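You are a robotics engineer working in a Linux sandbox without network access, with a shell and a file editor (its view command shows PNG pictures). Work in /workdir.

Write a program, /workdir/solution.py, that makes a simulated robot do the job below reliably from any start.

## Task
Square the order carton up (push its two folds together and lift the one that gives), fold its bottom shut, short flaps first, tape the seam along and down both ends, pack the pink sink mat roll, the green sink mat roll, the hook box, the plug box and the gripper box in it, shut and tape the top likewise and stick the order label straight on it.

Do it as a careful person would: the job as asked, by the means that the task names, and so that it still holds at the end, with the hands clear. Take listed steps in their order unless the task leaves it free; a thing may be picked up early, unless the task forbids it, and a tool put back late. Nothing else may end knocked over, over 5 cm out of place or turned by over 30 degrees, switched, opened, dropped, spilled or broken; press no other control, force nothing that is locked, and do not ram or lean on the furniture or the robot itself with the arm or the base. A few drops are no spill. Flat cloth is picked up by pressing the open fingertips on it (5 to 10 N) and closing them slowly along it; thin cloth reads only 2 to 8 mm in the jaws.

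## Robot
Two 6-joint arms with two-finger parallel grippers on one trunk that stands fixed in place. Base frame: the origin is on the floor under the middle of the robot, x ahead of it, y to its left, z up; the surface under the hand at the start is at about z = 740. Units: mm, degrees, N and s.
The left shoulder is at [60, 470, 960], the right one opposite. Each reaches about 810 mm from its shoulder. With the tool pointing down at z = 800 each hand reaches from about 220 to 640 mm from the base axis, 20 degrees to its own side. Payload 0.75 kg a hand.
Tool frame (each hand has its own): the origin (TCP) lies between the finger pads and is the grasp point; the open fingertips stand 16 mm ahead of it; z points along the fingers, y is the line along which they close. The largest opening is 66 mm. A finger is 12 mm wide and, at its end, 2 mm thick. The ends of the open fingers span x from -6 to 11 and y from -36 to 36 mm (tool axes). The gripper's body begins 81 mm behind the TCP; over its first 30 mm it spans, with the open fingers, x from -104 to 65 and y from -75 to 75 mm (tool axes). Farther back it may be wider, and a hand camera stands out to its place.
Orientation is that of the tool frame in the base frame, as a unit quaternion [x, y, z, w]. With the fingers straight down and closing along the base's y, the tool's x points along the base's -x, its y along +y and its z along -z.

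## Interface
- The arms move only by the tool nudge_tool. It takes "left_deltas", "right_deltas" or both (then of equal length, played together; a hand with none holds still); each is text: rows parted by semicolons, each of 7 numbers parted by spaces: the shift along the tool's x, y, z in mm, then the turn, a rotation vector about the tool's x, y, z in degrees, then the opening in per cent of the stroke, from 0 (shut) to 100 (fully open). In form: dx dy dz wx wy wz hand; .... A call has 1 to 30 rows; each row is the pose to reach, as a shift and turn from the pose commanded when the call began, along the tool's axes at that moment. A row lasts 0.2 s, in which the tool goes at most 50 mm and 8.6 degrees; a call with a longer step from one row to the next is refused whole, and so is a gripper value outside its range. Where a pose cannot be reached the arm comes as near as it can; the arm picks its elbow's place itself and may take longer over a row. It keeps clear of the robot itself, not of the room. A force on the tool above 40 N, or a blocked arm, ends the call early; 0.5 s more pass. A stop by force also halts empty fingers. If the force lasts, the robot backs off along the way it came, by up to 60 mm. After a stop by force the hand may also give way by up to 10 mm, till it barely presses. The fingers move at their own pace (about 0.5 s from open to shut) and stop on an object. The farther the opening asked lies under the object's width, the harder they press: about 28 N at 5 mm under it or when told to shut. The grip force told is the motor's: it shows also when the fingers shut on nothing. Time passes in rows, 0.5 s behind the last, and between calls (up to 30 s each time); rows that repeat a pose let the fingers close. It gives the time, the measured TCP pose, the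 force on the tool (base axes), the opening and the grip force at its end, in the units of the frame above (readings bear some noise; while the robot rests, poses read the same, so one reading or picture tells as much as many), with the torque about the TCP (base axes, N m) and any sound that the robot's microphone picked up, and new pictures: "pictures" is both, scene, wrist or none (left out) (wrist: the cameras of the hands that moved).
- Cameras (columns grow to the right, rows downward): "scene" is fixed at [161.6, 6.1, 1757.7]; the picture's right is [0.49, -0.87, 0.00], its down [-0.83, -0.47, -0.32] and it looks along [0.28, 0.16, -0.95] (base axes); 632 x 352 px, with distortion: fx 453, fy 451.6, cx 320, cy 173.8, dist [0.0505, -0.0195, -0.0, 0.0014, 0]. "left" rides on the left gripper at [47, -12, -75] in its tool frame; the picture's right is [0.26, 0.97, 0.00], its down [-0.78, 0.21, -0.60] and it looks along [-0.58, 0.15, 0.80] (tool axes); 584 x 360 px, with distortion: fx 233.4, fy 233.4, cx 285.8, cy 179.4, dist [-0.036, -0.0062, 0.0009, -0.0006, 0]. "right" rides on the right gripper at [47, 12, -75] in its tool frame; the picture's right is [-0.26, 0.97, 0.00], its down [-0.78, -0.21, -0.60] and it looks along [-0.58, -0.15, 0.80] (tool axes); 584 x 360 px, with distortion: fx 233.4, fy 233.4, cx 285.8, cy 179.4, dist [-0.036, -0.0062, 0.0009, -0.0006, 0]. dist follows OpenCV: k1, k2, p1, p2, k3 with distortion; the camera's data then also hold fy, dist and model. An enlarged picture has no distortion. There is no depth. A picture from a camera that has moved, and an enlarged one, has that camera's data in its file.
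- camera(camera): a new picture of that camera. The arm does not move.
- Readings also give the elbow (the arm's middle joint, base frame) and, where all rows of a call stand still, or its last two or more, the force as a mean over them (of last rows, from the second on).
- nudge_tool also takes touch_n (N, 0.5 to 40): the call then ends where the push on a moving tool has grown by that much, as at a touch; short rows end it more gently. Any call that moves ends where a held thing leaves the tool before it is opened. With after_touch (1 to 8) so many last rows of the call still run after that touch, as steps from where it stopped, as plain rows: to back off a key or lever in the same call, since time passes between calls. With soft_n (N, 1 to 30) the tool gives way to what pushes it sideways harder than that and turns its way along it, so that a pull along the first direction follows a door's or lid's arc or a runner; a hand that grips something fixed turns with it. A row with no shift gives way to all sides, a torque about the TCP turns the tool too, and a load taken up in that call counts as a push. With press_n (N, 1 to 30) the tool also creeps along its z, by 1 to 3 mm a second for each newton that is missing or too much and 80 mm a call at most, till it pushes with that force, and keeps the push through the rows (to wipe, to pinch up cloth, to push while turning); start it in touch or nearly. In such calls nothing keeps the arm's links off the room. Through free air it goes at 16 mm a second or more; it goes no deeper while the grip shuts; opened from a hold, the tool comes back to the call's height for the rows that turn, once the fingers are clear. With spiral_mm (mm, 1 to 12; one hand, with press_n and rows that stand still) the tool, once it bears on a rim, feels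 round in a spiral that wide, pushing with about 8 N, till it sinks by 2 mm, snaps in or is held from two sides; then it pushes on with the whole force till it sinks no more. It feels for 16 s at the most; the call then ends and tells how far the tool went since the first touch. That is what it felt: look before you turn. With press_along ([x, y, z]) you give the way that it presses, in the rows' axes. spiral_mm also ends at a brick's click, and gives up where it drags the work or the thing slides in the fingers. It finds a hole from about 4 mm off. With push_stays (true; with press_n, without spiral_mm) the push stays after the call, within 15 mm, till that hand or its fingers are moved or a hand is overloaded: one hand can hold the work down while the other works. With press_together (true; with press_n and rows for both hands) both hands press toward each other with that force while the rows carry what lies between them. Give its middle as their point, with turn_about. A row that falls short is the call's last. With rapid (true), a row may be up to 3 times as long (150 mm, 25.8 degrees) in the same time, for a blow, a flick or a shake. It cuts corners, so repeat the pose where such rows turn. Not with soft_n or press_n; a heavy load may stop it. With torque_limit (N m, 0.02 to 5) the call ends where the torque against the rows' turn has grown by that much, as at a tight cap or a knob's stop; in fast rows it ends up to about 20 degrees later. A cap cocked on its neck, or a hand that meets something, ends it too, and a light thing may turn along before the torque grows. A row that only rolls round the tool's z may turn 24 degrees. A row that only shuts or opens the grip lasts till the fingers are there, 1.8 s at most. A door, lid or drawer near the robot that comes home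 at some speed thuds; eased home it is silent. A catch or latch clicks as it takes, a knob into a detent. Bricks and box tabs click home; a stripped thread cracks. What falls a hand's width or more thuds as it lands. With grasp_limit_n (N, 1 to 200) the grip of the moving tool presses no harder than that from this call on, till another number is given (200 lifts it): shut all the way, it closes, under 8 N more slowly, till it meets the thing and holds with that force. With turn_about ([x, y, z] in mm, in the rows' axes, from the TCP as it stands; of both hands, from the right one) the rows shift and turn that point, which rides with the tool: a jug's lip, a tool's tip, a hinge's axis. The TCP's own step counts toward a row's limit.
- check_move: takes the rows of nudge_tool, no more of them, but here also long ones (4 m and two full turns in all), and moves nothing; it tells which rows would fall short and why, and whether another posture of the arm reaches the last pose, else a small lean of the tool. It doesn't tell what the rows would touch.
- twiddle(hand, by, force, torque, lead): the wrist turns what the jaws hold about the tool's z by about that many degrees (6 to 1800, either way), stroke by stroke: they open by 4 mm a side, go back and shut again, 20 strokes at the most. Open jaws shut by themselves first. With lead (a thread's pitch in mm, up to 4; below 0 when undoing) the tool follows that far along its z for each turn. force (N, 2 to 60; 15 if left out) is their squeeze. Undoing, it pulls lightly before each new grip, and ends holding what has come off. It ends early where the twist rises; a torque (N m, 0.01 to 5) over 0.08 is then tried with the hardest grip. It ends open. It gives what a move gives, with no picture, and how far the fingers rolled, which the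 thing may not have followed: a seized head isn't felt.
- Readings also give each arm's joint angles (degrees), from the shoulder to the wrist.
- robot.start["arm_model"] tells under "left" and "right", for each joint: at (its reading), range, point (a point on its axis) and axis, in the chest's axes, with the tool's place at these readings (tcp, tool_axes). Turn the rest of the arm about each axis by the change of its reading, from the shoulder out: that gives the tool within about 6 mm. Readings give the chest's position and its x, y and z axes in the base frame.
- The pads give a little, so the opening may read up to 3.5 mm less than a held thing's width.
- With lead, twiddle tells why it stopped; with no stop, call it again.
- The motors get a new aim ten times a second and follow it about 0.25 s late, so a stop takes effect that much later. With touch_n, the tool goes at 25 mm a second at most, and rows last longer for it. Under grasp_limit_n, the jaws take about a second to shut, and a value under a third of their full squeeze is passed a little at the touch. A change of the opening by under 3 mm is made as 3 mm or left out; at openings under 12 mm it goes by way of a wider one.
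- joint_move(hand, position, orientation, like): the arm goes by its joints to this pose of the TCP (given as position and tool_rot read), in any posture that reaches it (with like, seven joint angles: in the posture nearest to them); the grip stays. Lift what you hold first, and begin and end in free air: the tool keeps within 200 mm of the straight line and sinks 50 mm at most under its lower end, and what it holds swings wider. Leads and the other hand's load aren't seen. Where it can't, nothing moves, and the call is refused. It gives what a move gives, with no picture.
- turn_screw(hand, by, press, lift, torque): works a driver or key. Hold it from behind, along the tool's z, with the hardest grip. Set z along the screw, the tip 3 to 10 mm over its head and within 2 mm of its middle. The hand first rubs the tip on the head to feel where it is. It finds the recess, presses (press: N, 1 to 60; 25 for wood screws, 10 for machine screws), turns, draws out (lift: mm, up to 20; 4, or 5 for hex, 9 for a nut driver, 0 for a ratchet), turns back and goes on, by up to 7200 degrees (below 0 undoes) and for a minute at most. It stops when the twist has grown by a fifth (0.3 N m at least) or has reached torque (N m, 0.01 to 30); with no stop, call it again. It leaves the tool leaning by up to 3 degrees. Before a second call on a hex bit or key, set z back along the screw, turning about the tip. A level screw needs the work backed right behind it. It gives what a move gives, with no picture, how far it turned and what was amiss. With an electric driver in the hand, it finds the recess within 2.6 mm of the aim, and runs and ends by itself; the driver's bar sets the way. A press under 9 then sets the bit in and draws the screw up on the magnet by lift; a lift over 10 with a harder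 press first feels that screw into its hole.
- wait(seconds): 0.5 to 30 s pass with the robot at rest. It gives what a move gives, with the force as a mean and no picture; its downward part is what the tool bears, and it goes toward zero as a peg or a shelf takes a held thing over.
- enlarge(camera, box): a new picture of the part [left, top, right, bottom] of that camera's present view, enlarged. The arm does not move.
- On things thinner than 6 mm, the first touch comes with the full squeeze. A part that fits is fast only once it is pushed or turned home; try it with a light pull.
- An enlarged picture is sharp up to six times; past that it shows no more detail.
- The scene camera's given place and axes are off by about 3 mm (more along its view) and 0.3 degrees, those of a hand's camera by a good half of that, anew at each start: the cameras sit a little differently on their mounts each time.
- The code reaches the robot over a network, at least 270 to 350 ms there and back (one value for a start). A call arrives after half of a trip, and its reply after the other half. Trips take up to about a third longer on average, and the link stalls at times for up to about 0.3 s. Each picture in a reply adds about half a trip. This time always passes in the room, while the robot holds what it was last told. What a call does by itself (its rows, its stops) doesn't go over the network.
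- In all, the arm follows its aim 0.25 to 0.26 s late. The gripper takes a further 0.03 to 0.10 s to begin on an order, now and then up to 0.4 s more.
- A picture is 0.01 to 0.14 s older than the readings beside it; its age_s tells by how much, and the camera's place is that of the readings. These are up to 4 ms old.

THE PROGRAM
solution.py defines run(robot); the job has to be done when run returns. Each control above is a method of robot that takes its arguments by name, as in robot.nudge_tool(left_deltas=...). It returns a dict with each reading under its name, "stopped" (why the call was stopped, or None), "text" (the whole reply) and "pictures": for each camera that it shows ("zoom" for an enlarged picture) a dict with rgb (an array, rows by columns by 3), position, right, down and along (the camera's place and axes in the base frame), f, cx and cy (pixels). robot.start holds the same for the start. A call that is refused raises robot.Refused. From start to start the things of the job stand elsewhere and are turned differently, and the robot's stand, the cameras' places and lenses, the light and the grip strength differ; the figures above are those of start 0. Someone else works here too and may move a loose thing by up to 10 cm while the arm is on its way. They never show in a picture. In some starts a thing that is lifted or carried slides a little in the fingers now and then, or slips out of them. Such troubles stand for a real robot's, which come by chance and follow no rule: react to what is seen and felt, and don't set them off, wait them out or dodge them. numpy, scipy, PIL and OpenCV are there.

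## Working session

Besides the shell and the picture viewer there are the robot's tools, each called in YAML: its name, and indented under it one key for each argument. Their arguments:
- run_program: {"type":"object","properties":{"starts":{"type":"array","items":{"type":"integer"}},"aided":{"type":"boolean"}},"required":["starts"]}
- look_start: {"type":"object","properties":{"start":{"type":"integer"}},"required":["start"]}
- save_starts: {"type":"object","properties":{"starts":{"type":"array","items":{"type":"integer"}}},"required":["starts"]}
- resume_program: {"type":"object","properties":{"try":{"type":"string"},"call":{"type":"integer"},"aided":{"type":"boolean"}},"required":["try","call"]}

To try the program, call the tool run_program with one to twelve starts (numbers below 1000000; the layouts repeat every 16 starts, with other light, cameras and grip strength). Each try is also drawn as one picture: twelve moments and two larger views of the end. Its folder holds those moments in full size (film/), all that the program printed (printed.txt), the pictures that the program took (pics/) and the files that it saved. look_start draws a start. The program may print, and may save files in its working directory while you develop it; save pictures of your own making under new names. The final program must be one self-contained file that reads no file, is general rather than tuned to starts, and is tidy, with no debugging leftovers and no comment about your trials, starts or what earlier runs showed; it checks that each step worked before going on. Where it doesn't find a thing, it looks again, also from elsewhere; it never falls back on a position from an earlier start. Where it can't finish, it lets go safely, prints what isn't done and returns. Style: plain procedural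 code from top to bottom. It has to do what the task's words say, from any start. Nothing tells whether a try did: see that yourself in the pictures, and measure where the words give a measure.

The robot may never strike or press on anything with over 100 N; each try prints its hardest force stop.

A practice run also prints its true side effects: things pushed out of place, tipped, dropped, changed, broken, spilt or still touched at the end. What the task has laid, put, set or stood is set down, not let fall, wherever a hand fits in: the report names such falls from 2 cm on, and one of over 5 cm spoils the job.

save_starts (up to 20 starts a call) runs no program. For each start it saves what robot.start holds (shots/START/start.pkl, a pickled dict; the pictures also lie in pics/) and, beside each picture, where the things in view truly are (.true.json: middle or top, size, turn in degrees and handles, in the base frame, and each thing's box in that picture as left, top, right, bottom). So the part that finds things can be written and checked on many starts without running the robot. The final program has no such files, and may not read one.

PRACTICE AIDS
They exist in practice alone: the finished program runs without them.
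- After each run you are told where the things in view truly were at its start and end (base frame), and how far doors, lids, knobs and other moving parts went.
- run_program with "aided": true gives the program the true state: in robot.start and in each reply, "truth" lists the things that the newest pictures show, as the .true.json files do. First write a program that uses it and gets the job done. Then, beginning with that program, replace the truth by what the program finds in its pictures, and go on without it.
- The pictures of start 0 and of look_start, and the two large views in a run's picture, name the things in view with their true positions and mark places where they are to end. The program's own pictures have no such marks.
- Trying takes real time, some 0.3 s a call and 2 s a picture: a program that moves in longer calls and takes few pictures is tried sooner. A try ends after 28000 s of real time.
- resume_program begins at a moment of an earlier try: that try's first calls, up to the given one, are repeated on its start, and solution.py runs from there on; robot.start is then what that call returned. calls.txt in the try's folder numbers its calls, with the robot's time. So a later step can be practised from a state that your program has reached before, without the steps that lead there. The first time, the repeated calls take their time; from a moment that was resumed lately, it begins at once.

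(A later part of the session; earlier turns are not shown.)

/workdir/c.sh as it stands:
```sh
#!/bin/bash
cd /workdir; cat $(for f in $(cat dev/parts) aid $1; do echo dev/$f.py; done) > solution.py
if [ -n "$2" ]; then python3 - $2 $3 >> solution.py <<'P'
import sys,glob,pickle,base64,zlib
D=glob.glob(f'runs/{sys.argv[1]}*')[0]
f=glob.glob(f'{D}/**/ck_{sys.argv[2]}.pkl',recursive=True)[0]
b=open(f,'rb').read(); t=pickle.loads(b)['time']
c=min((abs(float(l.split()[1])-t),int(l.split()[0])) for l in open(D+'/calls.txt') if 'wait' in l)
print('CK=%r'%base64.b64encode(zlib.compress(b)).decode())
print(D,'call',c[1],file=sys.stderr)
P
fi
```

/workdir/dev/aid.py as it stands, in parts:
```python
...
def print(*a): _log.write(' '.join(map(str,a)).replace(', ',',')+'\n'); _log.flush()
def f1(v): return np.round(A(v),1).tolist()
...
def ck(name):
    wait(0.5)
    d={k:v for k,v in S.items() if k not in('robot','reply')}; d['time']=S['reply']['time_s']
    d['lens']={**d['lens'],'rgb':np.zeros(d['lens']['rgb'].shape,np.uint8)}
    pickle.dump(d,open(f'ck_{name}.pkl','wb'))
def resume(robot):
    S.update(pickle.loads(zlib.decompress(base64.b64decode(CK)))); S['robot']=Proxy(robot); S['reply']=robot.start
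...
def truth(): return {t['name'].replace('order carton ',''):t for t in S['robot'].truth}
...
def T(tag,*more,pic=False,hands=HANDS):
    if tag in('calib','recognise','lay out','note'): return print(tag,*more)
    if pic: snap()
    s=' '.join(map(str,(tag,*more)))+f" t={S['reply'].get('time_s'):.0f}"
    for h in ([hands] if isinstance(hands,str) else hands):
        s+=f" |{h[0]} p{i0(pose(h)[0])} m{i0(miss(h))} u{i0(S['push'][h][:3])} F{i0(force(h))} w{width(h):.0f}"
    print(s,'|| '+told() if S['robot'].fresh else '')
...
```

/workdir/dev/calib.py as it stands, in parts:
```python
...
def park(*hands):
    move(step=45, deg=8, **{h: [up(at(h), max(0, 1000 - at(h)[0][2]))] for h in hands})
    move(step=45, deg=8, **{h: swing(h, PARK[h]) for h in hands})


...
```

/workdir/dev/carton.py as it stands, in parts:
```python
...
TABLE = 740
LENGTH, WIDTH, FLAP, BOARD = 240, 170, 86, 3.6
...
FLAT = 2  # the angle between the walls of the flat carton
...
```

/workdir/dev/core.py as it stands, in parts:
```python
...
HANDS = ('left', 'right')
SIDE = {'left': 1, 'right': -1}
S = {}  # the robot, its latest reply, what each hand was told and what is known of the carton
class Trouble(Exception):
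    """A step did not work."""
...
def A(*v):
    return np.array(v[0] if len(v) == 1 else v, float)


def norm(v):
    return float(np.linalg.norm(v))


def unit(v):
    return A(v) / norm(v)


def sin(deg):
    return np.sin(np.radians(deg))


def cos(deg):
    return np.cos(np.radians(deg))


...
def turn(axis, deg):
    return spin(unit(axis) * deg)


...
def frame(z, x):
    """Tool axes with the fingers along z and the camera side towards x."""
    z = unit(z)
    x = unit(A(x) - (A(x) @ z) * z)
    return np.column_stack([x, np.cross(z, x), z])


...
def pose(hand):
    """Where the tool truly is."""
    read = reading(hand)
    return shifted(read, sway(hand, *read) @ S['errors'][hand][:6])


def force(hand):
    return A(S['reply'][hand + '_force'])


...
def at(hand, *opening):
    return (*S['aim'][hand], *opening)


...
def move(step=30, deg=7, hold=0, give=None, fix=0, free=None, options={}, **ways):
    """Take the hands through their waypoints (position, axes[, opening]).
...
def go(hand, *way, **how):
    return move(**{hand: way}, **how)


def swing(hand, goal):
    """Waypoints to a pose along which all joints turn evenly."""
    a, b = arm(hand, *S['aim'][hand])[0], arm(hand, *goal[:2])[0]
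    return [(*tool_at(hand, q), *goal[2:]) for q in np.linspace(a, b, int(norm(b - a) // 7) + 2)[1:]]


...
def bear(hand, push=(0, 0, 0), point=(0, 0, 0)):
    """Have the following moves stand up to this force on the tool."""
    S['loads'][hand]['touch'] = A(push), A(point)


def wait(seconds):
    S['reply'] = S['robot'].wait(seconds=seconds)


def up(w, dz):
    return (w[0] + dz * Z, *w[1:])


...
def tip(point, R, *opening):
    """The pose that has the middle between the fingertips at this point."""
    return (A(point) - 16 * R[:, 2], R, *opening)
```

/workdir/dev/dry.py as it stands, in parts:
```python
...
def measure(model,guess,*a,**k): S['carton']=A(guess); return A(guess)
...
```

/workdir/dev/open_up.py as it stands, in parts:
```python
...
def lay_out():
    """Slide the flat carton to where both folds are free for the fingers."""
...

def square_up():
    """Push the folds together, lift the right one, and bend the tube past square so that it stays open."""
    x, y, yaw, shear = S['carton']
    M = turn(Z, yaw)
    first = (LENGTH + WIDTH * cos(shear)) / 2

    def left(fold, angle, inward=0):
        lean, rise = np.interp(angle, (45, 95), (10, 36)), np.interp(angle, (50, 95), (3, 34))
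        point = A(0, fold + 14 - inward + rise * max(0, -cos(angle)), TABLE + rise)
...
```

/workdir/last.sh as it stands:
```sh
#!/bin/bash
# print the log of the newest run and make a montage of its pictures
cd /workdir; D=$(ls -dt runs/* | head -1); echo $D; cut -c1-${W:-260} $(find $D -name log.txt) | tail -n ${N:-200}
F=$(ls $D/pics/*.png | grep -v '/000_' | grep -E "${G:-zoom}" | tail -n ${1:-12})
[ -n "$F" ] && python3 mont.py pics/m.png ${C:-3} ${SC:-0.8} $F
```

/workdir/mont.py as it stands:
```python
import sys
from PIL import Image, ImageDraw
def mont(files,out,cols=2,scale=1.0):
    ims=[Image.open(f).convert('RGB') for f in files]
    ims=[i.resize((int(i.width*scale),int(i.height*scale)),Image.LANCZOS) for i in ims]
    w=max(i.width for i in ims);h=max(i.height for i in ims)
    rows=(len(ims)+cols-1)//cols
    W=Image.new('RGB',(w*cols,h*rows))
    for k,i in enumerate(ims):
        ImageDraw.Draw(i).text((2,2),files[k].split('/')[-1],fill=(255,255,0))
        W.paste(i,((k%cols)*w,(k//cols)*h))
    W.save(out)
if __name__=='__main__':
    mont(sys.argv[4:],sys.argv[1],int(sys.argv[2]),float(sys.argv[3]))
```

View /workdir/pics/m.png

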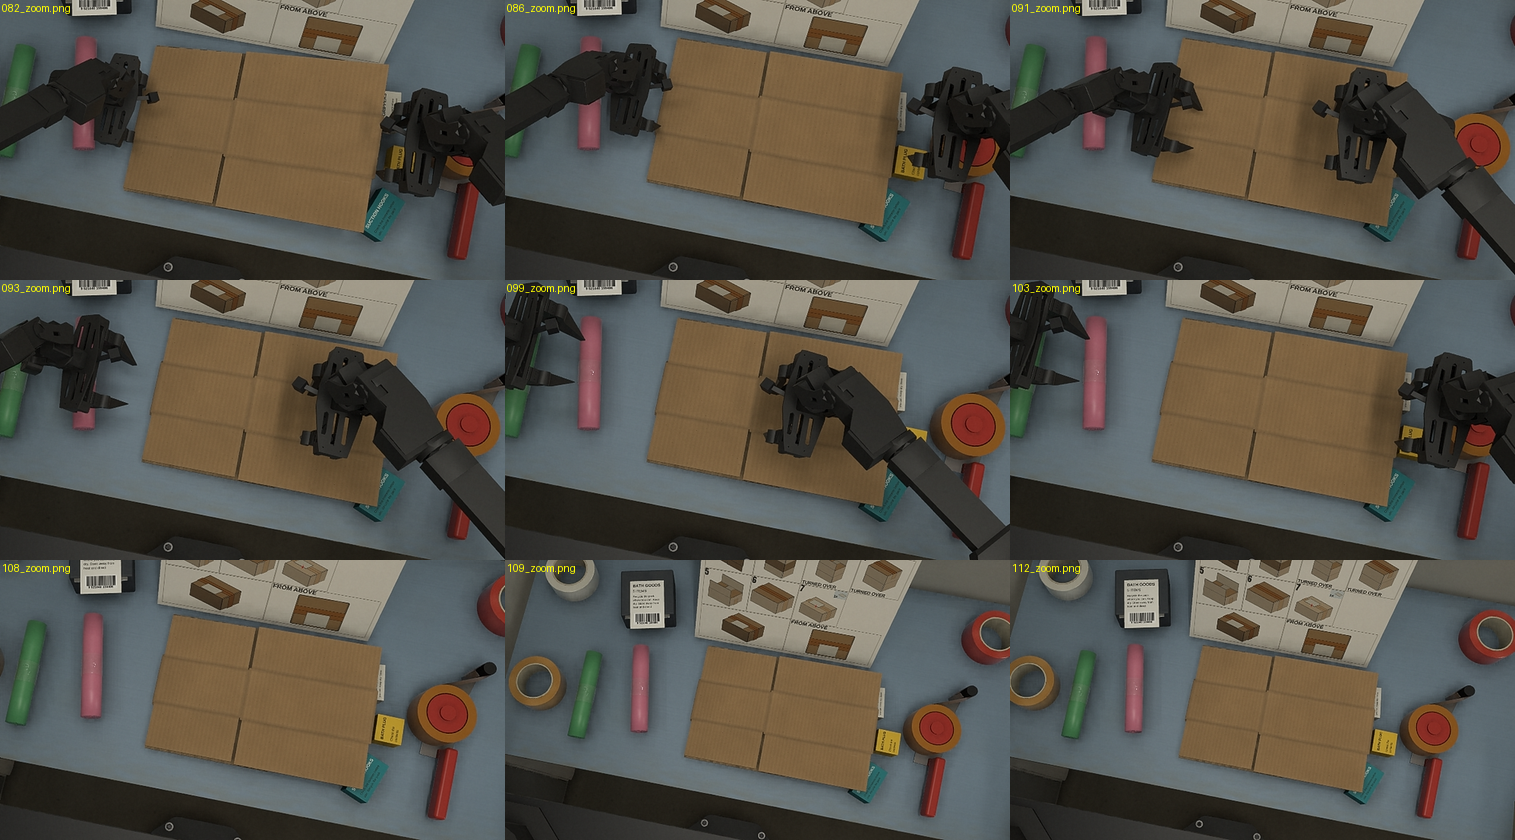

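```bash
cd /workdir; ls runs | tr '\n' ' '; for r in 006 007 008; do echo; echo == $r; cut -c1-230 $(find runs/$r* -name 'log.txt' -o -name printed.txt) | head -32; done; ls runs/008*
```

```text
002_start1 003_start15 004_start15 005_start15 006_start15 007_start15 008_start15 009_start15 010_start15 011_start15 012_start15 013_start15 014_start15 015_start15 016_start15 017_start15 018_start15 019_start15 020_start15 021_start15 022_start15 023_start15 024_start15 025_start15 026_start15 027_start15 028_start15 029_start15 030_start15 031_start15 032_start0 032_start15 032_start3 033_start15 034_start15 035_start15 036_start15 037_start15 038_start15 039_start15 040_start15 041_start15 042_start15 043_start15 044_start15 045_start15 046_start15 047_start15 048_start15 049_start15 050_start15 051_start15 052_start15 053_start0 053_start1 053_start7 054_start0 054_start1 054_start11 054_start13 054_start15 054_start2 054_start3 054_start4 054_start5 054_start6 054_start7 054_start9 055_start1 
== 006
time_s: 3.6
left_position: [438.0, 270.4, 911.1]
left_tool_rot: [-0.693, 0.701, -0.116, -0.123]
left_force: [0.7, -0.2, 1.8]
left_wrist_torque: [0.04, 0.01, -0.07]
left_gripper_width: 65.9
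left_finger_force: 0.0
left_joint angles: [19.2, 14.9, 0.0, 101.8, 21.9, 59.1, 97.9]
left_elbow: [187.1, 425.8, 1234.0]
right_position: [437.4, -194.4, 900.0]
right_tool_rot: [0.699, 0.705, 0.073, -0.094]
right_force: [5.7, 3.2, -1.1]
right_wrist_torque: [-0.05, 0.05, 0.11]
right_gripper_width: 65.9
right_finger_force: 0.0
right_joint angles: [30.8, 22.8, 0.0, 90.7, 14.4, 61.8, 113.9]
right_elbow: [207.0, -382.2, 1213.0]
chest position: [0.1, -0.1, 960.0]
chest axes: [[1.0, 0.0, 0.0], [0.0, 1.0, 0.0], [0.0, 0.0, 1.0]]
above t=5.8 | l p=[437, 270, 781] e=[-3, 0, -4] F=[1, -1, 2] w=65.9 | r p=[437, -194, 781] e=[-3, 0, -5] F=[1, 0, 2] w=65.9 || babo=0 bato=0 bawa=178 frbo=0 frto=0 lebo=0 leto=0 lewa=2 in=[395, 120, 828],-90.0
STOP stopped in row 7 (left hand): the force on the tool changed by as much as was asked; the commanded pose now lies on the row's line, as far along as the tool got
touch t=8.0 | l p=[436, 270, 759] e=[0, 0, 0] F=[2, -2, 1] w=65.9 | r p=[437, -195, 781] e=[-3, 0, -5] F=[-1, -1, 0] w=65.9 || babo=0 bato=0 bawa=178 frbo=0 frto=0 lebo=0 leto=0 lewa=2 in=[395, 120, 828],-90.0
time_s: 8.0
left_position: [436.4, 270.5, 759.3]
left_tool_rot: [-0.696, 0.697, -0.117, -0.126]
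left_force: [1.6, -2.0, 1.3]
left_wrist_torque: [0.0, 0.08, -0.02]
left_gripper_width: 65.9
left_finger_force: 0.1
left_joint angles: [19.2, 32.7, 0.0, 108.2, 32.2, 37.5, 83.5]
left_elbow: [260.9, 399.9, 1180.0]
right_position: [436.7, -194.6, 780.7]

== 007
push t=8.2 | l p=[444, 263, 759] e=[4, 28, -1] F=[-9, 19, 19] w=65.9 | r p=[441, -177, 756] e=[1, -10, -4] F=[-2, -6, 6] w=65.5 || babo=0 bato=0 bawa=178 frbo=0 frto=0 lebo=0 leto=0 lewa=2 in=[399, 126, 829],-90.0
th4 t=9.7 | l p=[446, 260, 759] e=[6, 24, -1] F=[-3, 14, 15] w=65.9 | r p=[442, -179, 757] e=[2, -16, -14] F=[0, -6, 6] w=65.9 || babo=0 bato=0 bawa=178 frbo=0 frto=0 lebo=0 leto=0 lewa=2 in=[401, 124, 830],-90.0
th8 t=11.1 | l p=[446, 260, 759] e=[6, 24, -1] F=[-5, 15, 16] w=65.9 | r p=[444, -179, 769] e=[4, -17, -12] F=[2, -8, 6] w=65.9 || babo=0 bato=0 bawa=178 frbo=0 frto=0 lebo=0 leto=0 lewa=2 in=[401, 128, 834],-90.0
th14 t=12.6 | l p=[446, 261, 759] e=[6, 24, -1] F=[-5, 14, 14] w=65.9 | r p=[446, -178, 787] e=[6, -18, -9] F=[1, -11, 10] w=65.9 || babo=0 bato=0 bawa=178 frbo=0 frto=0 lebo=0 leto=0 lewa=2 in=[402, 132, 840],-90.0
th22 t=15.1 | l p=[447, 261, 759] e=[7, 24, -1] F=[-4, 14, 17] w=65.9 | r p=[450, -174, 810] e=[10, -19, -5] F=[1, -9, 8] w=65.9 || babo=0 bato=0 bawa=178 frbo=0 frto=0 lebo=0 leto=0 lewa=2 in=[403, 139, 848],-89.0
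th32 t=17.0 | l p=[448, 262, 759] e=[8, 24, -2] F=[-4, 16, 16] w=65.9 | r p=[456, -165, 840] e=[16, -21, 3] F=[-2, -15, 19] w=65.9 || babo=0 bato=0 bawa=178 frbo=0 frto=0 lebo=0 leto=0 lewa=2 in=[405, 147, 857],-89.0
th45 t=19.0 | l p=[453, 267, 763] e=[13, 28, -4] F=[0, 13, 7] w=65.9 | r p=[460, -158, 856] e=[20, -35, -6] F=[-7, -21, 11] w=65.9 || babo=0 bato=0 bawa=178 frbo=0 frto=0 lebo=0 leto=0 lewa=2 in=[411, 155, 867],-89.0
th60 t=21.8 | l p=[445, 252, 774] e=[5, 10, -2] F=[-1, 6, 11] w=65.9 | r p=[432, -94, 867] e=[-8, -4, -21] F=[-1, -1, -3] w=65.9 || babo=0 bato=0 bawa=168 lebo=0 leto=0 lewa=12 ribo=-0 rito=0 riwa=12 in=[404, 156, 864],-95.0
th75 t=24.0 | l p=[448, 256, 784] e=[8, 13, 1] F=[-1, 8, 16] w=65.9 | r p=[438, -59, 886] e=[-2, -6, -18] F=[-2, -3, 0] w=65.9 || babo=0 bato=0 bawa=168 lebo=0 leto=0 lewa=12 ribo=-0 rito=0 riwa=12 in=[404, 188, 868],-94.0
th90 t=26.7 | l p=[448, 256, 790] e=[8, 12, -1] F=[1, 8, 11] w=65.9 | r p=[438, -18, 896] e=[-2, -6, -13] F=[-5, -3, 1] w=65.9 || babo=0 bato=0 bawa=171 lebo=0 lewa=9 ribo=-0 rito=0 riwa=9 in=[408, 206, 875],-91.0
th100 t=28.6 | l p=[448, 256, 791] e=[8, 13, -7] F=[4, 5, 2] w=65.9 | r p=[459, -6, 901] e=[19, -21, -5] F=[-5, -13, 6] w=65.9 || babo=-0 bato=0 bawa=178 lebo=-0 lewa=2 ribo=0 rito=0 riwa=2 in=[412, 218, 880],-88.0
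rel t=34.8 | l p=[442, 249, 791] e=[2, 6, -6] F=[2, 2, 2] w=65.9 | r p=[436, -114, 888] e=[-4, 1, -18] F=[6, 2, -4] w=65.9 || bawa=173 frbo=0 frto=0 lebo=-0 leto=0 lewa=7 ribo=0 rito=0 riwa=7 in=[404, 187, 864],-90.0
rel t=38.7 | l p=[441, 249, 791] e=[1, 6, -6] F=[3, 2, 2] w=65.9 | r p=[436, -115, 888] e=[-4, 0, -18] F=[3, 2, -3] w=65.9 || bawa=173 frbo=0 frto=0 lebo=-0 leto=0 lewa=7 ribo=0 rito=0 riwa=7 in=[404, 187, 864],-90.0

== 008
push t=8.2 | l p=[436, 256, 758] e=[-4, 13, -6] F=[-6, 7, 5] w=65.9 | r p=[438, -182, 757] e=[-2, -4, -6] F=[0, -2, 1] w=65.9 || babo=0 bato=0 bawa=178 frbo=0 frto=0 lebo=0 leto=0 lewa=2 in=[397, 121, 829],-90.0
z760 t=9.8 | l p=[437, 254, 758] e=[-3, 11, -6] F=[-3, 4, 5] w=65.9 | r p=[434, -183, 757] e=[-6, -8, -18] F=[2, 0, -3] w=65.9 || babo=0 bato=0 bawa=178 frbo=0 frto=0 lebo=0 leto=0 lewa=2 in=[397, 120, 829],-91.0
z770 t=11.5 | l p=[437, 254, 758] e=[-3, 11, -6] F=[-4, 5, 4] w=65.9 | r p=[434, -183, 766] e=[-6, -9, -19] F=[2, 0, -4] w=65.9 || babo=0 bato=0 bawa=178 frbo=0 frto=0 lebo=0 leto=0 lewa=2 in=[397, 121, 831],-91.0
z780 t=13.1 | l p=[437, 253, 758] e=[-3, 10, -6] F=[-5, 6, 4] w=65.9 | r p=[433, -183, 775] e=[-7, -10, -20] F=[1, -2, -4] w=65.9 || babo=0 bato=0 bawa=178 frbo=-0 frto=0 lebo=0 leto=0 lewa=2 in=[397, 123, 833],-91.0
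z790 t=14.8 | l p=[437, 253, 758] e=[-3, 10, -6] F=[-3, 4, 4] w=65.9 | r p=[433, -183, 785] e=[-7, -10, -20] F=[0, -2, -3] w=65.9 || babo=0 bato=0 bawa=178 frbo=-0 frto=0 lebo=0 leto=0 lewa=2 in=[397, 125, 836],-91.0
y-160 t=17.2 | l p=[437, 253, 758] e=[-3, 15, -6] F=[-6, 8, 6] w=65.9 | r p=[436, -182, 788] e=[-4, -17, -17] F=[-2, -5, -2] w=65.9 || babo=0 bato=0 bawa=178 frbo=-0 frto=-0 lebo=0 leto=0 lewa=2 in=[398, 125, 837],-91.0
y-150 t=18.6 | l p=[438, 253, 758] e=[-2, 16, -6] F=[-4, 8, 5] w=65.9 | r p=[443, -181, 792] e=[3, -25, -13] F=[-5, -11, 2] w=65.9 || babo=0 bato=0 bawa=178 frbo=-0 frto=-0 lebo=0 leto=0 lewa=2 in=[398, 128, 838],-91.0
y-140 t=20.0 | l p=[439, 254, 758] e=[-1, 17, -6] F=[-4, 8, 7] w=65.9 | r p=[447, -180, 791] e=[7, -34, -14] F=[-6, -16, 2] w=65.9 || babo=0 bato=0 bawa=178 frbo=-0 frto=-0 lebo=0 leto=0 lewa=2 in=[398, 128, 838],-91.0
y-130 t=21.5 | l p=[439, 256, 758] e=[-1, 18, -6] F=[-5, 11, 8] w=65.9 | r p=[452, -176, 790] e=[12, -41, -15] F=[-6, -19, 3] w=65.9 || babo=-0 bato=-0 bawa=168 frbo=0 frto=0 lebo=-0 leto=-0 lewa=12 in=[399, 122, 829],-91.0
calls.txt
ck_a.pkl
film
film.png
log.txt
pics
printed.txt
solution.py
```

```bash
cd /workdir; cat > dev/e33.py <<'E'
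def sh(): 
    t=truth(); return round(t['left wall']['now'],1) if 'left wall' in t else None
def run(robot):
    resume(robot); S['upright']=False
    first=True
    for ll,rl,h in ((10,20,0),(20,20,0),(20,20,3),(20,20,6),(20,20,9),(20,5,3),(15,20,6),(10,20,6),(20,26,4)):
        wait(.5)
        if first: x,y,yaw,_=S['carton']; in0=A(truth()['inside']['top']); y0=y; x0=x; yaw0=yaw; iy=truth()['inside']['yaw']
        d=A(truth()['inside']['top'])-in0; x,y,yaw=x0+d[0],y0+d[1],yaw0+truth()['inside']['yaw']-iy
        M=turn(Z,yaw)
        def P(hand,lean,out,z):
            s=SIDE[hand]; R=M@turn(X,-s*lean)@frame(-Z,-s*Y)
            return tip(A(x,y,0)+M@A(0,s*(205+out),TABLE+z)-R@A(9,0,0),R,100)
        if first:
            move(step=45,left=swing('left',P('left',ll,10,130)),right=swing('right',P('right',rl,10,130))); first=False
        move(left=[P('left',ll,10,25)],right=[P('right',rl,10,25)],fix=1)
        for k in HANDS: bear(k,3*Z)
        move(step=8,give=0,left=[P('left',ll,10,2)],right=[P('right',rl,10,2)],hold=1)
        corner=lambda k: pose(k)[0]+pose(k)[1]@A(9,0,16)
        zl,zr=corner('left')[2]-TABLE,corner('right')[2]-TABLE
        if h:
            bear('right'); go('right',P('right',rl,6,zr+h),step=5,fix=2)
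        move(step=4,give=0,left=[P('left',ll,0,zl)],right=[P('right',rl,0,zr+h)])
        def squeeze(f,lift):
            way=unit(A(0,410,-6-lift)); bear('left',f*way+3*Z); bear('right',-f*way)
            move(step=5,give=0,hold=2,left=[P('left',ll,0,zl)],right=[P('right',rl,0,zr+h+lift)])
        squeeze(6,0); s=f"l{ll} r{rl} h{h}: table {zl:.1f} {zr:.1f} touch {corner('left')[2]-TABLE-zl:.1f} {corner('right')[2]-TABLE-zr:.1f} D{norm(corner('left')-corner('right')):.1f}"
        for f in (8,12,16,20,24,28):
            squeeze(f,20); s+=f" |{f}:{force('left')[1]:.0f},{force('right')[1]:.0f} z{corner('right')[2]-TABLE-zr:.0f} D{norm(corner('left')-corner('right')):.0f} sh{sh()}"
            if sh() and sh()>4: break
        print(s)
        squeeze(8,10); squeeze(6,0)
        for k in HANDS: bear(k)
        move(step=6,give=0,left=[P('left',ll,12,zl+3)],right=[P('right',rl,12,zr+h+3)])
E
./c.sh e33 055 b
```

```text
runs/055_start1 call 49
```

resume_program:
  try: "055_start1"
  call: 49
  aided: true

```text
start 1: the program ran to its end; ended at 340 s after 133 calls; force stops 0; side effects: order gun on the floor; order hook on the floor; picture: runs/056_start1/film.png
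truly, at the start (base frame, mm): sink mat roll middle [464.0, 300.0, 760.0], turned -169.0 degrees; order carton inside top [351.0, 92.0, 828.0], turned -93.0 degrees; sink mat roll middle [426.0, 419.0, 760.0], turned 2.0 degrees; hook box middle [350.0, -241.0, 757.0], turned -23.0 degrees; plug box middle [447.0, -239.0, 757.0], turned -1.0 degrees; gripper box middle [533.0, -231.0, 755.0], turned 5.0 degrees; order label middle [645.0, 316.0, 815.0], turned -77.0 degrees; order carton back bottom flap middle [294.0, -75.0, 752.0], turned to 0.0 degrees (shut 90.0, open 0.0); order carton back wall middle [388.0, -80.0, 752.0], turned to 178.0 degrees (shut 90.0, open 0.0); order carton back top flap middle [482.0, -84.0, 752.0], turned to 0.0 degrees (shut 90.0, open 0.0); order carton left bottom flap middle [308.0, 129.0, 749.0], turned to 0.0 degrees (shut 90.0, open 0.0); order carton front bottom flap middle [302.0, 94.0, 742.0], turned to 0.0 degrees (shut 90.0, open 0.0); order carton left wall middle [397.0, 125.0, 749.0], turned to 2.0 degrees (shut 90.0, open 0.0); order carton front top flap middle [490.0, 86.0, 742.0], turned to 0.0 degrees (shut 90.0, open 0.0); order carton left top flap middle [487.0, 121.0, 749.0], turned to 0.0 degrees (shut 90.0, open 0.0); red tape gun middle [454.0, -369.0, 769.0], turned -5.0 degrees
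truly, at the end (base frame, mm): sink mat roll middle [462.0, 308.0, 760.0], turned -169.0 degrees; order carton inside top [321.0, -282.0, 829.0], turned -57.0 degrees; sink mat roll middle [426.0, 419.0, 760.0], turned 2.0 degrees; hook box middle [586.0, -674.0, 17.0], turned 89.0 degrees; plug box middle [494.0, -567.0, 765.0], turned 53.0 degrees; gripper box middle [597.0, -474.0, 755.0], turned 32.0 degrees; order label middle [645.0, 316.0, 815.0], turned -77.0 degrees; order carton right bottom flap middle [393.0, -479.0, 745.0], turned to 0.0 degrees (shut 90.0, open 0.0); order carton right wall middle [469.0, -431.0, 745.0], turned to 2.0 degrees (shut 90.0, open 0.0); order carton left wall middle [339.0, -229.0, 749.0], turned to 2.0 degrees (shut 90.0, open 0.0); order carton left bottom flap middle [263.0, -277.0, 748.0], turned to 0.3 degrees (shut 90.0, open 0.0); order carton back bottom flap middle [371.0, -452.0, 751.0], turned to 0.3 degrees (shut 90.0, open 0.0); order carton back wall middle [450.0, -401.0, 752.0], turned to 178.0 degrees (shut 90.0, open 0.0); order carton left top flap middle [415.0, -180.0, 748.0], turned to 0.3 degrees (shut 90.0, open 0.0); order carton right top flap middle [544.0, -382.0, 745.0], turned to 0.0 degrees (shut 90.0, open 0.0); order carton front bottom flap middle [279.0, -309.0, 742.0], turned to -0.0 degrees (shut 90.0, open 0.0)
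truly, parts that move: order carton back bottom flap turns from 90 (shut) to 0 (open) degrees: 0 at the start, 0 to 0.3 on the way, 0.3 at the end; order carton back wall turns from 90 (shut) to 0 (open) degrees: 178 at the start, 169.4 to 178 on the way, 178 at the end; order carton back top flap turns from 90 (shut) to 0 (open) degrees: 0 at the start, 0 to 0.3 on the way, 0.3 at the end; order carton left bottom flap turns from 90 (shut) to 0 (open) degrees: 0 at the start, 0 to 0.3 on the way, 0.3 at the end; order carton front bottom flap turns from 90 (shut) to 0 (open) degrees: 0 at the start, 0 to 0.2 on the way, -0 at the end; order carton left wall turns from 90 (shut) to 0 (open) degrees: 2 at the start, 2 to 10.6 on the way, 2 at the end; order carton front top flap turns from 90 (shut) to 0 (open) degrees: 0 at the start, 0 to 0.3 on the way, 0 at the end; order carton left top flap turns from 90 (shut) to 0 (open) degrees: 0 at the start, 0 to 0.3 on the way, 0.3 at the end
```

```bash
cd /workdir; W=400 ./last.sh 9
```

```text
runs/056_start1
l10 r20 h0: table 3.5 5.8 touch -0.6 2.2 D409.6 |8:13,-8 z19 D409 sh7.3
   >> stopped in row 3 (left hand): the arm was blocked (hand on something outside); the commanded pose is now the measured one
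STOP stopped in row 3 (left hand): the arm was blocked (hand on something outside); the commanded pose is now the measured one
STOP stopped in row 3 (left hand): the arm was blocked (hand on something outside); the commanded pose is now the measured one
   >> stopped in row 4 (right hand): the arm was blocked (hand on something outside); the commanded pose is now the measured one
STOP stopped in row 4 (right hand): the arm was blocked (hand on something outside); the commanded pose is now the measured one
STOP stopped in row 4 (right hand): the arm was blocked (hand on something outside); the commanded pose is now the measured one
l20 r20 h0: table 5.4 4.8 touch -0.4 0.0 D408.6 |8:12,-4 z17 D409 sh2.0 |12:16,-11 z17 D409 sh2.0 |16:22,-19 z17 D409 sh2.0 |20:-0,-2 z18 D408 sh2.0 |24:2,-1 z19 D409 sh2.0 |28:1,-0 z36 D248 sh2.0
l20 r20 h3: table 4.9 4.2 touch 0.2 4.3 D409.1 |8:9,-8 z21 D408 sh6.1
l20 r20 h6: table 5.2 4.1 touch -0.0 6.5 D408.7 |8:1,0 z27 D370 sh2.0 |12:2,-0 z27 D357 sh2.0 |16:1,-2 z29 D334 sh2.0 |20:2,-3 z27 D310 sh2.0 |24:5,-2 z31 D286 sh2.0 |28:4,-2 z35 D264 sh2.0
l20 r20 h9: table 5.3 4.2 touch 0.2 10.3 D403.4 |8:4,-1 z30 D376 sh2.0 |12:2,-0 z32 D361 sh2.0 |16:4,-1 z32 D341 sh2.0 |20:3,-1 z32 D317 sh2.0 |24:4,-1 z32 D294 sh2.0 |28:4,-1 z36 D275 sh2.0
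l20 r5 h3: table 5.3 2.8 touch 0.1 1.0 D408.2 |8:19,-11 z23 D407 sh2.0 |12:21,-13 z24 D406 sh10.6
l15 r20 h6: table 4.7 4.3 touch 0.1 6.5 D407.5 |8:10,-8 z28 D407 sh6.1
   >> left hand out of reach,approached as far as the arm can: row 1 (row 1: joint 6 at its end (1 is at the shoulder); short by 6.0 mm and 2.0 degrees)
   >> heard: thud
l10 r20 h6: table 3.7 4.8 touch 0.4 6.3 D407.8 |8:5,-1 z25 D376 sh2.0 |12:1,0 z27 D361 sh2.0 |16:7,-0 z28 D341 sh2.0 |20:6,-1 z30 D323 sh2.0 |24:8,-0 z31 D302 sh2.0 |28:6,-1 z33 D285 sh2.0
   >> heard: thud
   >> heard: thud
REACH left 595
REACH left 596
REACH left 597
REACH left 599
REACH left 600
REACH left 602
REACH left 603
REACH left 605
REACH left 606
REACH left 608
REACH left 609
   >> left hand out of reach,approached as far as the arm can: row 18 (row 18: the arm would meet the robot's body; short by 4.0 mm and 7.0 degrees)
REACH left 609
   >> left hand out of reach,approached as far as the arm can: row 1 (row 1: joint 2 at its end (1 is at the shoulder); short by 8.0 mm and 2.0 degrees)
REACH left 609
REACH left 609
REACH left 609
   >> left hand out of reach,approached as far as the arm can: row 1 (row 1: joint 2 at its end (1 is at the shoulder); short by 18.0 mm and 2.0 degrees)
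REACH left 611
REACH left 612
REACH left 613
REACH left 615
REACH left 616
REACH left 617
REACH left 619
REACH left 619
   >> left hand out of reach,approached as far as the arm can: row 1 (row 1: joint 2 at its end (1 is at the shoulder); short by 9.0 mm and 1.0 degrees)
REACH left 619
REACH left 619
REACH left 619
REACH left 619
REACH left 619
   >> left hand out of reach,approached as far as the arm can: row 1 (row 1: joint 2 at its end (1 is at the shoulder); short by 9.0 mm and 1.0 degrees)
REACH left 619
   >> left hand out of reach,approached as far as the arm can: row 1 (row 1: joint 2 at its end (1 is at the shoulder); short by 7.0 mm and 1.0 degrees)
REACH left 619
REACH left 619
   >> left hand out of reach,approached as far as the arm can: row 1 (row 1: joint 2 at its end (1 is at the shoulder); short by 13.0 mm and 2.0 degrees)
REACH left 619
   >> left hand out of reach,approached as far as the arm can: row 1 (row 1: joint 2 at its end (1 is at the shoulder); short by 8.0 mm and 1.0 degrees)
l20 r26 h4: table 27.2 14.8 touch 30.4 4.1 D397.1 |8:7,-2 z21 D391 sh2.0 |12:3,-0 z25 D382 sh2.0 |16:-4,0 z26 D365 sh2.0 |20:-5,1 z31 D348 sh2.0 |24:-5,0 z31 D336 sh2.0 |28:4,1 z29 D327 sh2.0
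REACH left 619
REACH left 619
REACH left 619
REACH left 619
REACH left 615
REACH left 611
REACH left 607ls: cannot access 'runs/056_start1/pics/*.png': No such file or directory
```

```bash
cd /workdir; python3 - <<'E'
s=open('dev/e33.py').read()
s=s.replace("((10,20,0),(20,20,0),(20,20,3),(20,20,6),(20,20,9),(20,5,3),(15,20,6),(10,20,6),(20,26,4))","((20,5,0),(15,5,0),(24,5,0),(10,5,0),(5,5,0),(20,0,0),(20,10,0),(10,20,0),(15,20,2),(10,14,0),(10,26,2))")
s=s.replace("for f in (8,12,16,20,24,28):","for f in (7,10,13,16):")
s=s.replace("if sh() and sh()>4: break","if sh() and sh()>4 or norm(corner('left')-corner('right'))<400: break")
s=s.replace("        move(left=[P('left',ll,10,25)]","        if abs(y-y0)>40: return\n        move(left=[P('left',ll,10,25)]")
open('dev/e33.py','w').write(s)
E
./c.sh e33 055 b
```

```text
runs/055_start1 call 49
```

resume_program:
  try: "055_start1"
  call: 49
  aided: true

```text
start 1: the program ran to its end; ended at 167 s after 22 calls; force stops 0; side effects: none; picture: runs/057_start1/film.png
truly, at the start (base frame, mm): sink mat roll middle [464.0, 300.0, 760.0], turned -169.0 degrees; order carton inside top [351.0, 92.0, 828.0], turned -93.0 degrees; sink mat roll middle [426.0, 419.0, 760.0], turned 2.0 degrees; hook box middle [350.0, -241.0, 757.0], turned -23.0 degrees; plug box middle [447.0, -239.0, 757.0], turned -1.0 degrees; gripper box middle [533.0, -231.0, 755.0], turned 5.0 degrees; order label middle [645.0, 316.0, 815.0], turned -77.0 degrees; order carton back bottom flap middle [294.0, -75.0, 752.0], turned to 0.0 degrees (shut 90.0, open 0.0); order carton back wall middle [388.0, -80.0, 752.0], turned to 178.0 degrees (shut 90.0, open 0.0); order carton back top flap middle [482.0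, -84.0, 752.0], turned to 0.0 degrees (shut 90.0, open 0.0); order carton left bottom flap middle [308.0, 129.0, 749.0], turned to 0.0 degrees (shut 90.0, open 0.0); order carton front bottom flap middle [302.0, 94.0, 742.0], turned to 0.0 degrees (shut 90.0, open 0.0); order carton left wall middle [397.0, 125.0, 749.0], turned to 2.0 degrees (shut 90.0, open 0.0); order carton front top flap middle [490.0, 86.0, 742.0], turned to 0.0 degrees (shut 90.0, open 0.0); order carton left top flap middle [487.0, 121.0, 749.0], turned to 0.0 degrees (shut 90.0, open 0.0); red tape gun middle [454.0, -369.0, 769.0], turned -5.0 degrees
truly, at the end (base frame, mm): sink mat roll middle [462.0, 324.0, 760.0], turned -170.0 degrees; order carton inside top [390.0, 157.0, 828.0], turned -93.0 degrees; sink mat roll middle [426.0, 419.0, 760.0], turned 2.0 degrees; hook box middle [350.0, -241.0, 757.0], turned -23.0 degrees; plug box middle [446.0, -269.0, 757.0], turned -1.0 degrees; gripper box middle [533.0, -231.0, 755.0], turned 5.0 degrees; order label middle [645.0, 316.0, 815.0], turned -77.0 degrees; order carton left wall middle [436.0, 190.0, 749.0], turned to 2.0 degrees (shut 90.0, open 0.0); order carton left top flap middle [526.0, 186.0, 749.0], turned to 0.0 degrees (shut 90.0, open 0.0); order carton left bottom flap middle [346.0, 195.0, 749.0], turned to 0.0 degrees (shut 90.0, open 0.0); order carton right wall middle [425.0, -50.0, 745.0], turned to 2.0 degrees (shut 90.0, open 0.0); order carton right top flap middle [515.0, -54.0, 745.0], turned to -0.0 degrees (shut 90.0, open 0.0); order carton front top flap middle [528.0, 151.0, 742.0], turned to 0.0 degrees (shut 90.0, open 0.0); order carton front bottom flap middle [341.0, 160.0, 742.0], turned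 to 0.0 degrees (shut 90.0, open 0.0); order carton right bottom flap middle [335.0, -45.0, 745.0], turned to -0.0 degrees (shut 90.0, open 0.0); order carton back wall middle [426.0, -14.0, 752.0], turned to 178.0 degrees (shut 90.0, open 0.0)
truly, parts that move: order carton back bottom flap turns from 90 (shut) to 0 (open) degrees: 0 at the start, 0 to 0 on the way, 0 at the end; order carton back wall turns from 90 (shut) to 0 (open) degrees: 178 at the start, 178 to 178 on the way, 178 at the end; order carton back top flap turns from 90 (shut) to 0 (open) degrees: 0 at the start, 0 to 0 on the way, 0 at the end; order carton left bottom flap turns from 90 (shut) to 0 (open) degrees: 0 at the start, 0 to 0 on the way, 0 at the end; order carton front bottom flap turns from 90 (shut) to 0 (open) degrees: 0 at the start, 0 to 0.1 on the way, 0 at the end; order carton left wall turns from 90 (shut) to 0 (open) degrees: 2 at the start, 2 to 2 on the way, 2 at the end; order carton front top flap turns from 90 (shut) to 0 (open) degrees: 0 at the start, 0 to 0 on the way, 0 at the end; order carton left top flap turns from 90 (shut) to 0 (open) degrees: 0 at the start, 0 to 0 on the way, 0 at the end
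```

```bash
cd /workdir; W=400 ./last.sh 9 2>&1 | grep -v -E 'REACH|^STOP'
```

```text
runs/057_start1
l20 r5 h0: table 11.3 1.1 touch 2.0 2.8 D374.0 |7:2,-0 z20 D371 sh2.0
l15 r5 h0: table 13.6 1.2 touch 1.7 4.3 D367.7 |7:-2,1 z18 D372 sh2.0
ls: cannot access 'runs/057_start1/pics/*.png': No such file or directory
```

View /workdir/runs/057_start1/film.png

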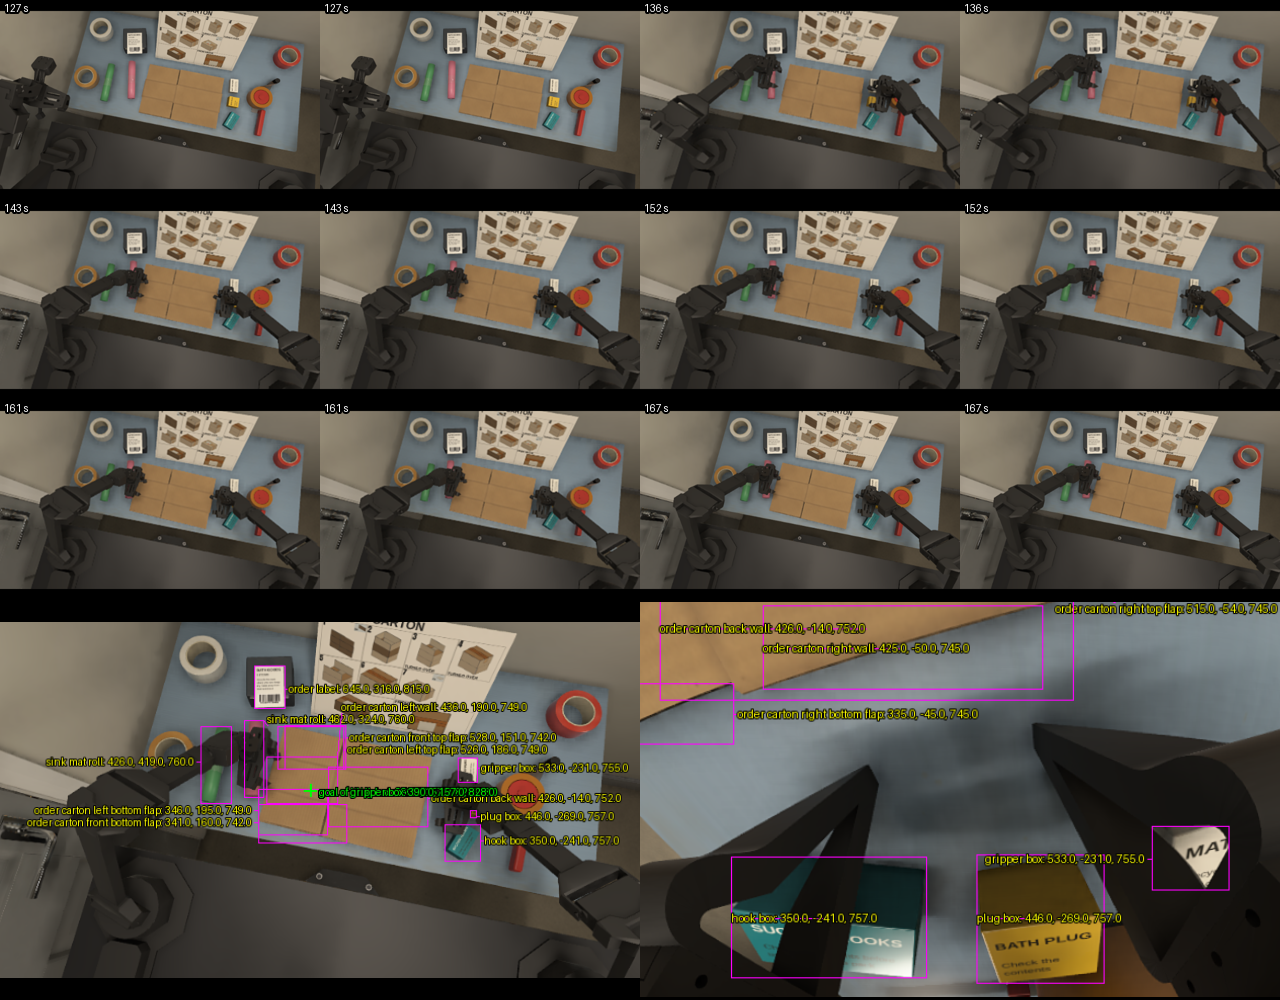

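```bash
cd /workdir; cat runs/057_start1/calls.txt | cut -c1-150 | tail -24; ls runs/057_start1/film
```

```text
48 127.0 s enlarge
49 128.6 s wait
50 130.0 s wait
51 135.7 s nudge_tool
52 137.3 s nudge_tool
53 138.4 s nudge_tool
54 140.1 s nudge_tool
55 141.8 s nudge_tool
56 143.3 s nudge_tool
57 145.4 s nudge_tool
58 147.0 s nudge_tool
59 148.7 s nudge_tool
60 150.2 s nudge_tool
61 151.5 s wait
62 152.8 s nudge_tool
63 153.9 s nudge_tool
64 155.6 s nudge_tool
65 157.3 s nudge_tool
66 158.8 s nudge_tool
67 160.8 s nudge_tool
68 162.6 s nudge_tool
69 164.2 s nudge_tool
70 165.7 s nudge_tool
71 167.1 s wait
00_127s.png
01_127s.png
02_136s.png
03_136s.png
04_143s.png
05_143s.png
06_152s.png
07_152s.png
08_161s.png
09_161s.png
10_167s.png
11_167s.png
```

```bash
cd /workdir
python3 - <<'E'
s=open('dev/open_up.py').read()
s=s[:s.index('def square_up')]+'''def corner(hand):
    """The edge of the fingertips on the camera's side."""
    p, R = pose(hand)
    return p + R @ A(9, 0, 16)


def at_fold(hand, y, z, lean):
    """The open fingers along a fold of the lying carton, their inner edge at y from its first middle."""
    M = turn(Z, S['carton'][2])
    R = M @ turn(X, -SIDE[hand] * lean) @ frame(-Z, -SIDE[hand] * Y)
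    return tip(A(*S['carton'][:2], TABLE + z) + y * M[:, 1] - 9 * R[:, 0], R, 100)


def squeeze(angle, newtons, rise, give=0, shift=0):
    """Hold the two folds where they are when the walls meet at this angle; gives their distance."""
    fold = (LENGTH + WIDTH) / 2 - shift
    high = np.interp(angle, (50, 95), (0, 28))
    left = at_fold('left', fold + BOARD * sin(angle) - high / np.tan(np.radians(max(angle, 90))), 4 + high,
                   np.interp(angle, (45, 95), (12, 36)))
    right = at_fold('right', fold - LENGTH - WIDTH * cos(angle) - 2 * sin(angle), rise + WIDTH * (sin(angle) - sin(FLAT)),
                    np.interp(angle, (40, 100, 125), (20, 5, 15)))
    way = unit(left[0] - right[0])
    bear('left', newtons * way + 2 * Z * (angle < 50))
    bear('right', -newtons * way)
    move(step=6, hold=1, give=give, left=[left], right=[right])
    return norm(corner('left') - corner('right'))


def start_fold(rise):
    """Push the flat carton's folds together and lift the right one; tells whether the walls part."""
    def both(out, z, lean):
        return {h: [at_fold(h, SIDE[h] * ((LENGTH + WIDTH) / 2 + out[k]), z, lean[k])] for k, h in enumerate(HANDS)}

    move(step=45, **{h: swing(h, w[0]) for h, w in both((-20, -20), 130, (-10, -10)).items()})
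    move(**both((-20, -20), 24, (-15, -15)), fix=1)
    move(step=6, **both((24, 36), 24, (-15, -15)))
    move(step=10, **both((7, 7), 24, (12, 20)), fix=1)
    for h in HANDS:
        bear(h, 3 * Z)
    move(step=8, hold=1, give=0, **both((7, 7), 2, (12, 20)))
    floor = {h: corner(h)[2] - TABLE for h in HANDS}
    T('floor', f1(list(floor.values())), pic=True)
    if max(floor.values()) < 9:
        bear('right')
        go('right', at_fold('right', -(LENGTH + WIDTH) / 2 - 3, floor['right'] + rise, 20), step=5, fix=2)
        for newtons in (5, 12):
            span = squeeze(FLAT, newtons, floor['right'] + rise)
            T('touch', round(span, 1), round(corner('right')[2] - TABLE - floor['right'], 1))
        for angle, newtons in ((9, 13), (10, 17), (22, 15)):
            closer = span - squeeze(angle, newtons, floor['right'] + rise)
            T('lift', angle, round(closer, 1))
            if closer > 20:
                break
        if 4 < closer < 20:
            return True
        squeeze(FLAT, 6, floor['right'] + rise + 3)
    for h in HANDS:
        bear(h)
    move(give=0, **{h: [(pose(h)[0] + A(0, 8 * SIDE[h], 4), at(h)[1]), (pose(h)[0] + 60 * Z, at(h)[1])] for h in HANDS})
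    park(*HANDS)
    return False


def square_up():
    """Open the carton and bend it past square, so that it stays open."""
    for rise in (3.5, 5, 2, 4, 3):
        lay_out()
        if start_fold(rise):
            break
    else:
        raise Trouble('the carton did not open')
    ck('p')
    for angle in (32, 44, 56, 68, 80, 90, 100):
        shift = min(WIDTH * (1 - cos(angle)), S['carton'][1] + 93)
        span = squeeze(angle, np.interp(angle, (30, 60), (13, 8)), 6, give=10, shift=shift)
        T('open', angle, round(span), round(np.sqrt(LENGTH ** 2 + WIDTH ** 2 + 2 * LENGTH * WIDTH * cos(angle))), pic=angle in (56, 80, 100))
    fold = (LENGTH + WIDTH) / 2 - shift

    def on_wall(angle, off=0):
        return at_fold('right', fold - LENGTH - WIDTH * cos(angle) - 3 - off, WIDTH * sin(angle), np.interp(angle, (100, 125), (5, 15)))

    bear('left')
    bear('right', A(0, -3, 9))
    move(step=8, give=0, left=[at_fold('left', fold + 30, 32, 36), at_fold('left', fold + 85, 75, 36)], right=[on_wall(106), on_wall(112)])
    T('alone', pic=True)
    go('left', at_fold('left', fold + 175, 150, 36))
    for angle in (120, 128, 135):
        go('right', on_wall(angle), step=8, give=8)
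        T('bend', angle, pic=angle == 135)
    bear('right')
    go('right', *[on_wall(angle, 3) for angle in range(128, 70, -8)], step=6, give=0)
    T('eased', pic=True)
    go('right', up(on_wall(80, 30), 70))
    park(*HANDS)
    x, y, yaw, _ = S['carton']
    measure(lying, A(*(A(x, y, 0) + turn(Z, yaw) @ Y * (fold - LENGTH / 2))[:2], yaw, 90), (15, 30, 5, 20))
'''
open('dev/open_up.py','w').write(s)
E
cat > dev/e32.py <<'E'
def run(robot):
    resume(robot); S['upright']=False
    square_up(); ck('c')
E
./c.sh e32 055 a
```

```text
runs/055_start1 call 37
```

resume_program:
  try: "055_start1"
  call: 37
  aided: true

```text
start 1: the program ran to its end; ended at 202 s after 51 calls; force stops 0; side effects: none; picture: runs/058_start1/film.png
truly, at the start (base frame, mm): sink mat roll middle [464.0, 300.0, 760.0], turned -169.0 degrees; order carton inside top [351.0, 92.0, 828.0], turned -93.0 degrees; sink mat roll middle [426.0, 419.0, 760.0], turned 2.0 degrees; hook box middle [350.0, -241.0, 757.0], turned -23.0 degrees; plug box middle [447.0, -239.0, 757.0], turned -1.0 degrees; gripper box middle [533.0, -231.0, 755.0], turned 5.0 degrees; order label middle [645.0, 316.0, 815.0], turned -77.0 degrees; order carton back bottom flap middle [294.0, -75.0, 752.0], turned to 0.0 degrees (shut 90.0, open 0.0); order carton back wall middle [388.0, -80.0, 752.0], turned to 178.0 degrees (shut 90.0, open 0.0); order carton back top flap middle [482.0, -84.0, 752.0], turned to 0.0 degrees (shut 90.0, open 0.0); order carton left bottom flap middle [308.0, 129.0, 749.0], turned to 0.0 degrees (shut 90.0, open 0.0); order carton front bottom flap middle [302.0, 94.0, 742.0], turned to 0.0 degrees (shut 90.0, open 0.0); order carton left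 wall middle [397.0, 125.0, 749.0], turned to 2.0 degrees (shut 90.0, open 0.0); order carton front top flap middle [490.0, 86.0, 742.0], turned to 0.0 degrees (shut 90.0, open 0.0); order carton left top flap middle [487.0, 121.0, 749.0], turned to 0.0 degrees (shut 90.0, open 0.0); red tape gun middle [454.0, -369.0, 769.0], turned -5.0 degrees
truly, at the end (base frame, mm): order carton middle [423.0, -5.0, 742.0], turned -91.0 degrees; sink mat roll middle [464.0, 300.0, 760.0], turned -169.0 degrees; order carton inside top [378.0, -4.0, 828.0], turned -91.0 degrees; sink mat roll middle [426.0, 419.0, 760.0], turned 2.0 degrees; hook box middle [350.0, -241.0, 757.0], turned -23.0 degrees; plug box middle [446.0, -254.0, 757.0], turned -9.0 degrees; gripper box middle [533.0, -231.0, 755.0], turned 5.0 degrees; order label middle [645.0, 316.0, 815.0], turned -77.0 degrees; door lever middle [139.0, 672.0, 1021.0], turned to -0.0 degrees (shut 0.0, open 40.0); stock tape roll middle [430.0, 530.0, 764.0], turned -90.0 degrees; red tape gun middle [454.0, -369.0, 769.0], turned -5.0 degrees
truly, parts that move: order carton back bottom flap turns from 90 (shut) to 0 (open) degrees: 0 at the start, 0 to 0 on the way, 0 at the end; order carton back wall turns from 90 (shut) to 0 (open) degrees: 178 at the start, 45 to 178 on the way, 95.2 at the end; order carton back top flap turns from 90 (shut) to 0 (open) degrees: 0 at the start, 0 to 0 on the way, 0 at the end; order carton left bottom flap turns from 90 (shut) to 0 (open) degrees: 0 at the start, 0 to 0 on the way, 0 at the end; order carton front bottom flap turns from 90 (shut) to 0 (open) degrees: 0 at the start, 0 to 0.5 on the way, 0.5 at the end; order carton left wall turns from 90 (shut) to 0 (open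) degrees: 2 at the start, 2 to 135 on the way, 84.8 at the end; order carton front top flap turns from 90 (shut) to 0 (open) degrees: 0 at the start, 0 to 0.1 on the way, 0.1 at the end; order carton left top flap turns from 90 (shut) to 0 (open) degrees: 0 at the start, 0 to 0 on the way, 0 at the end
```

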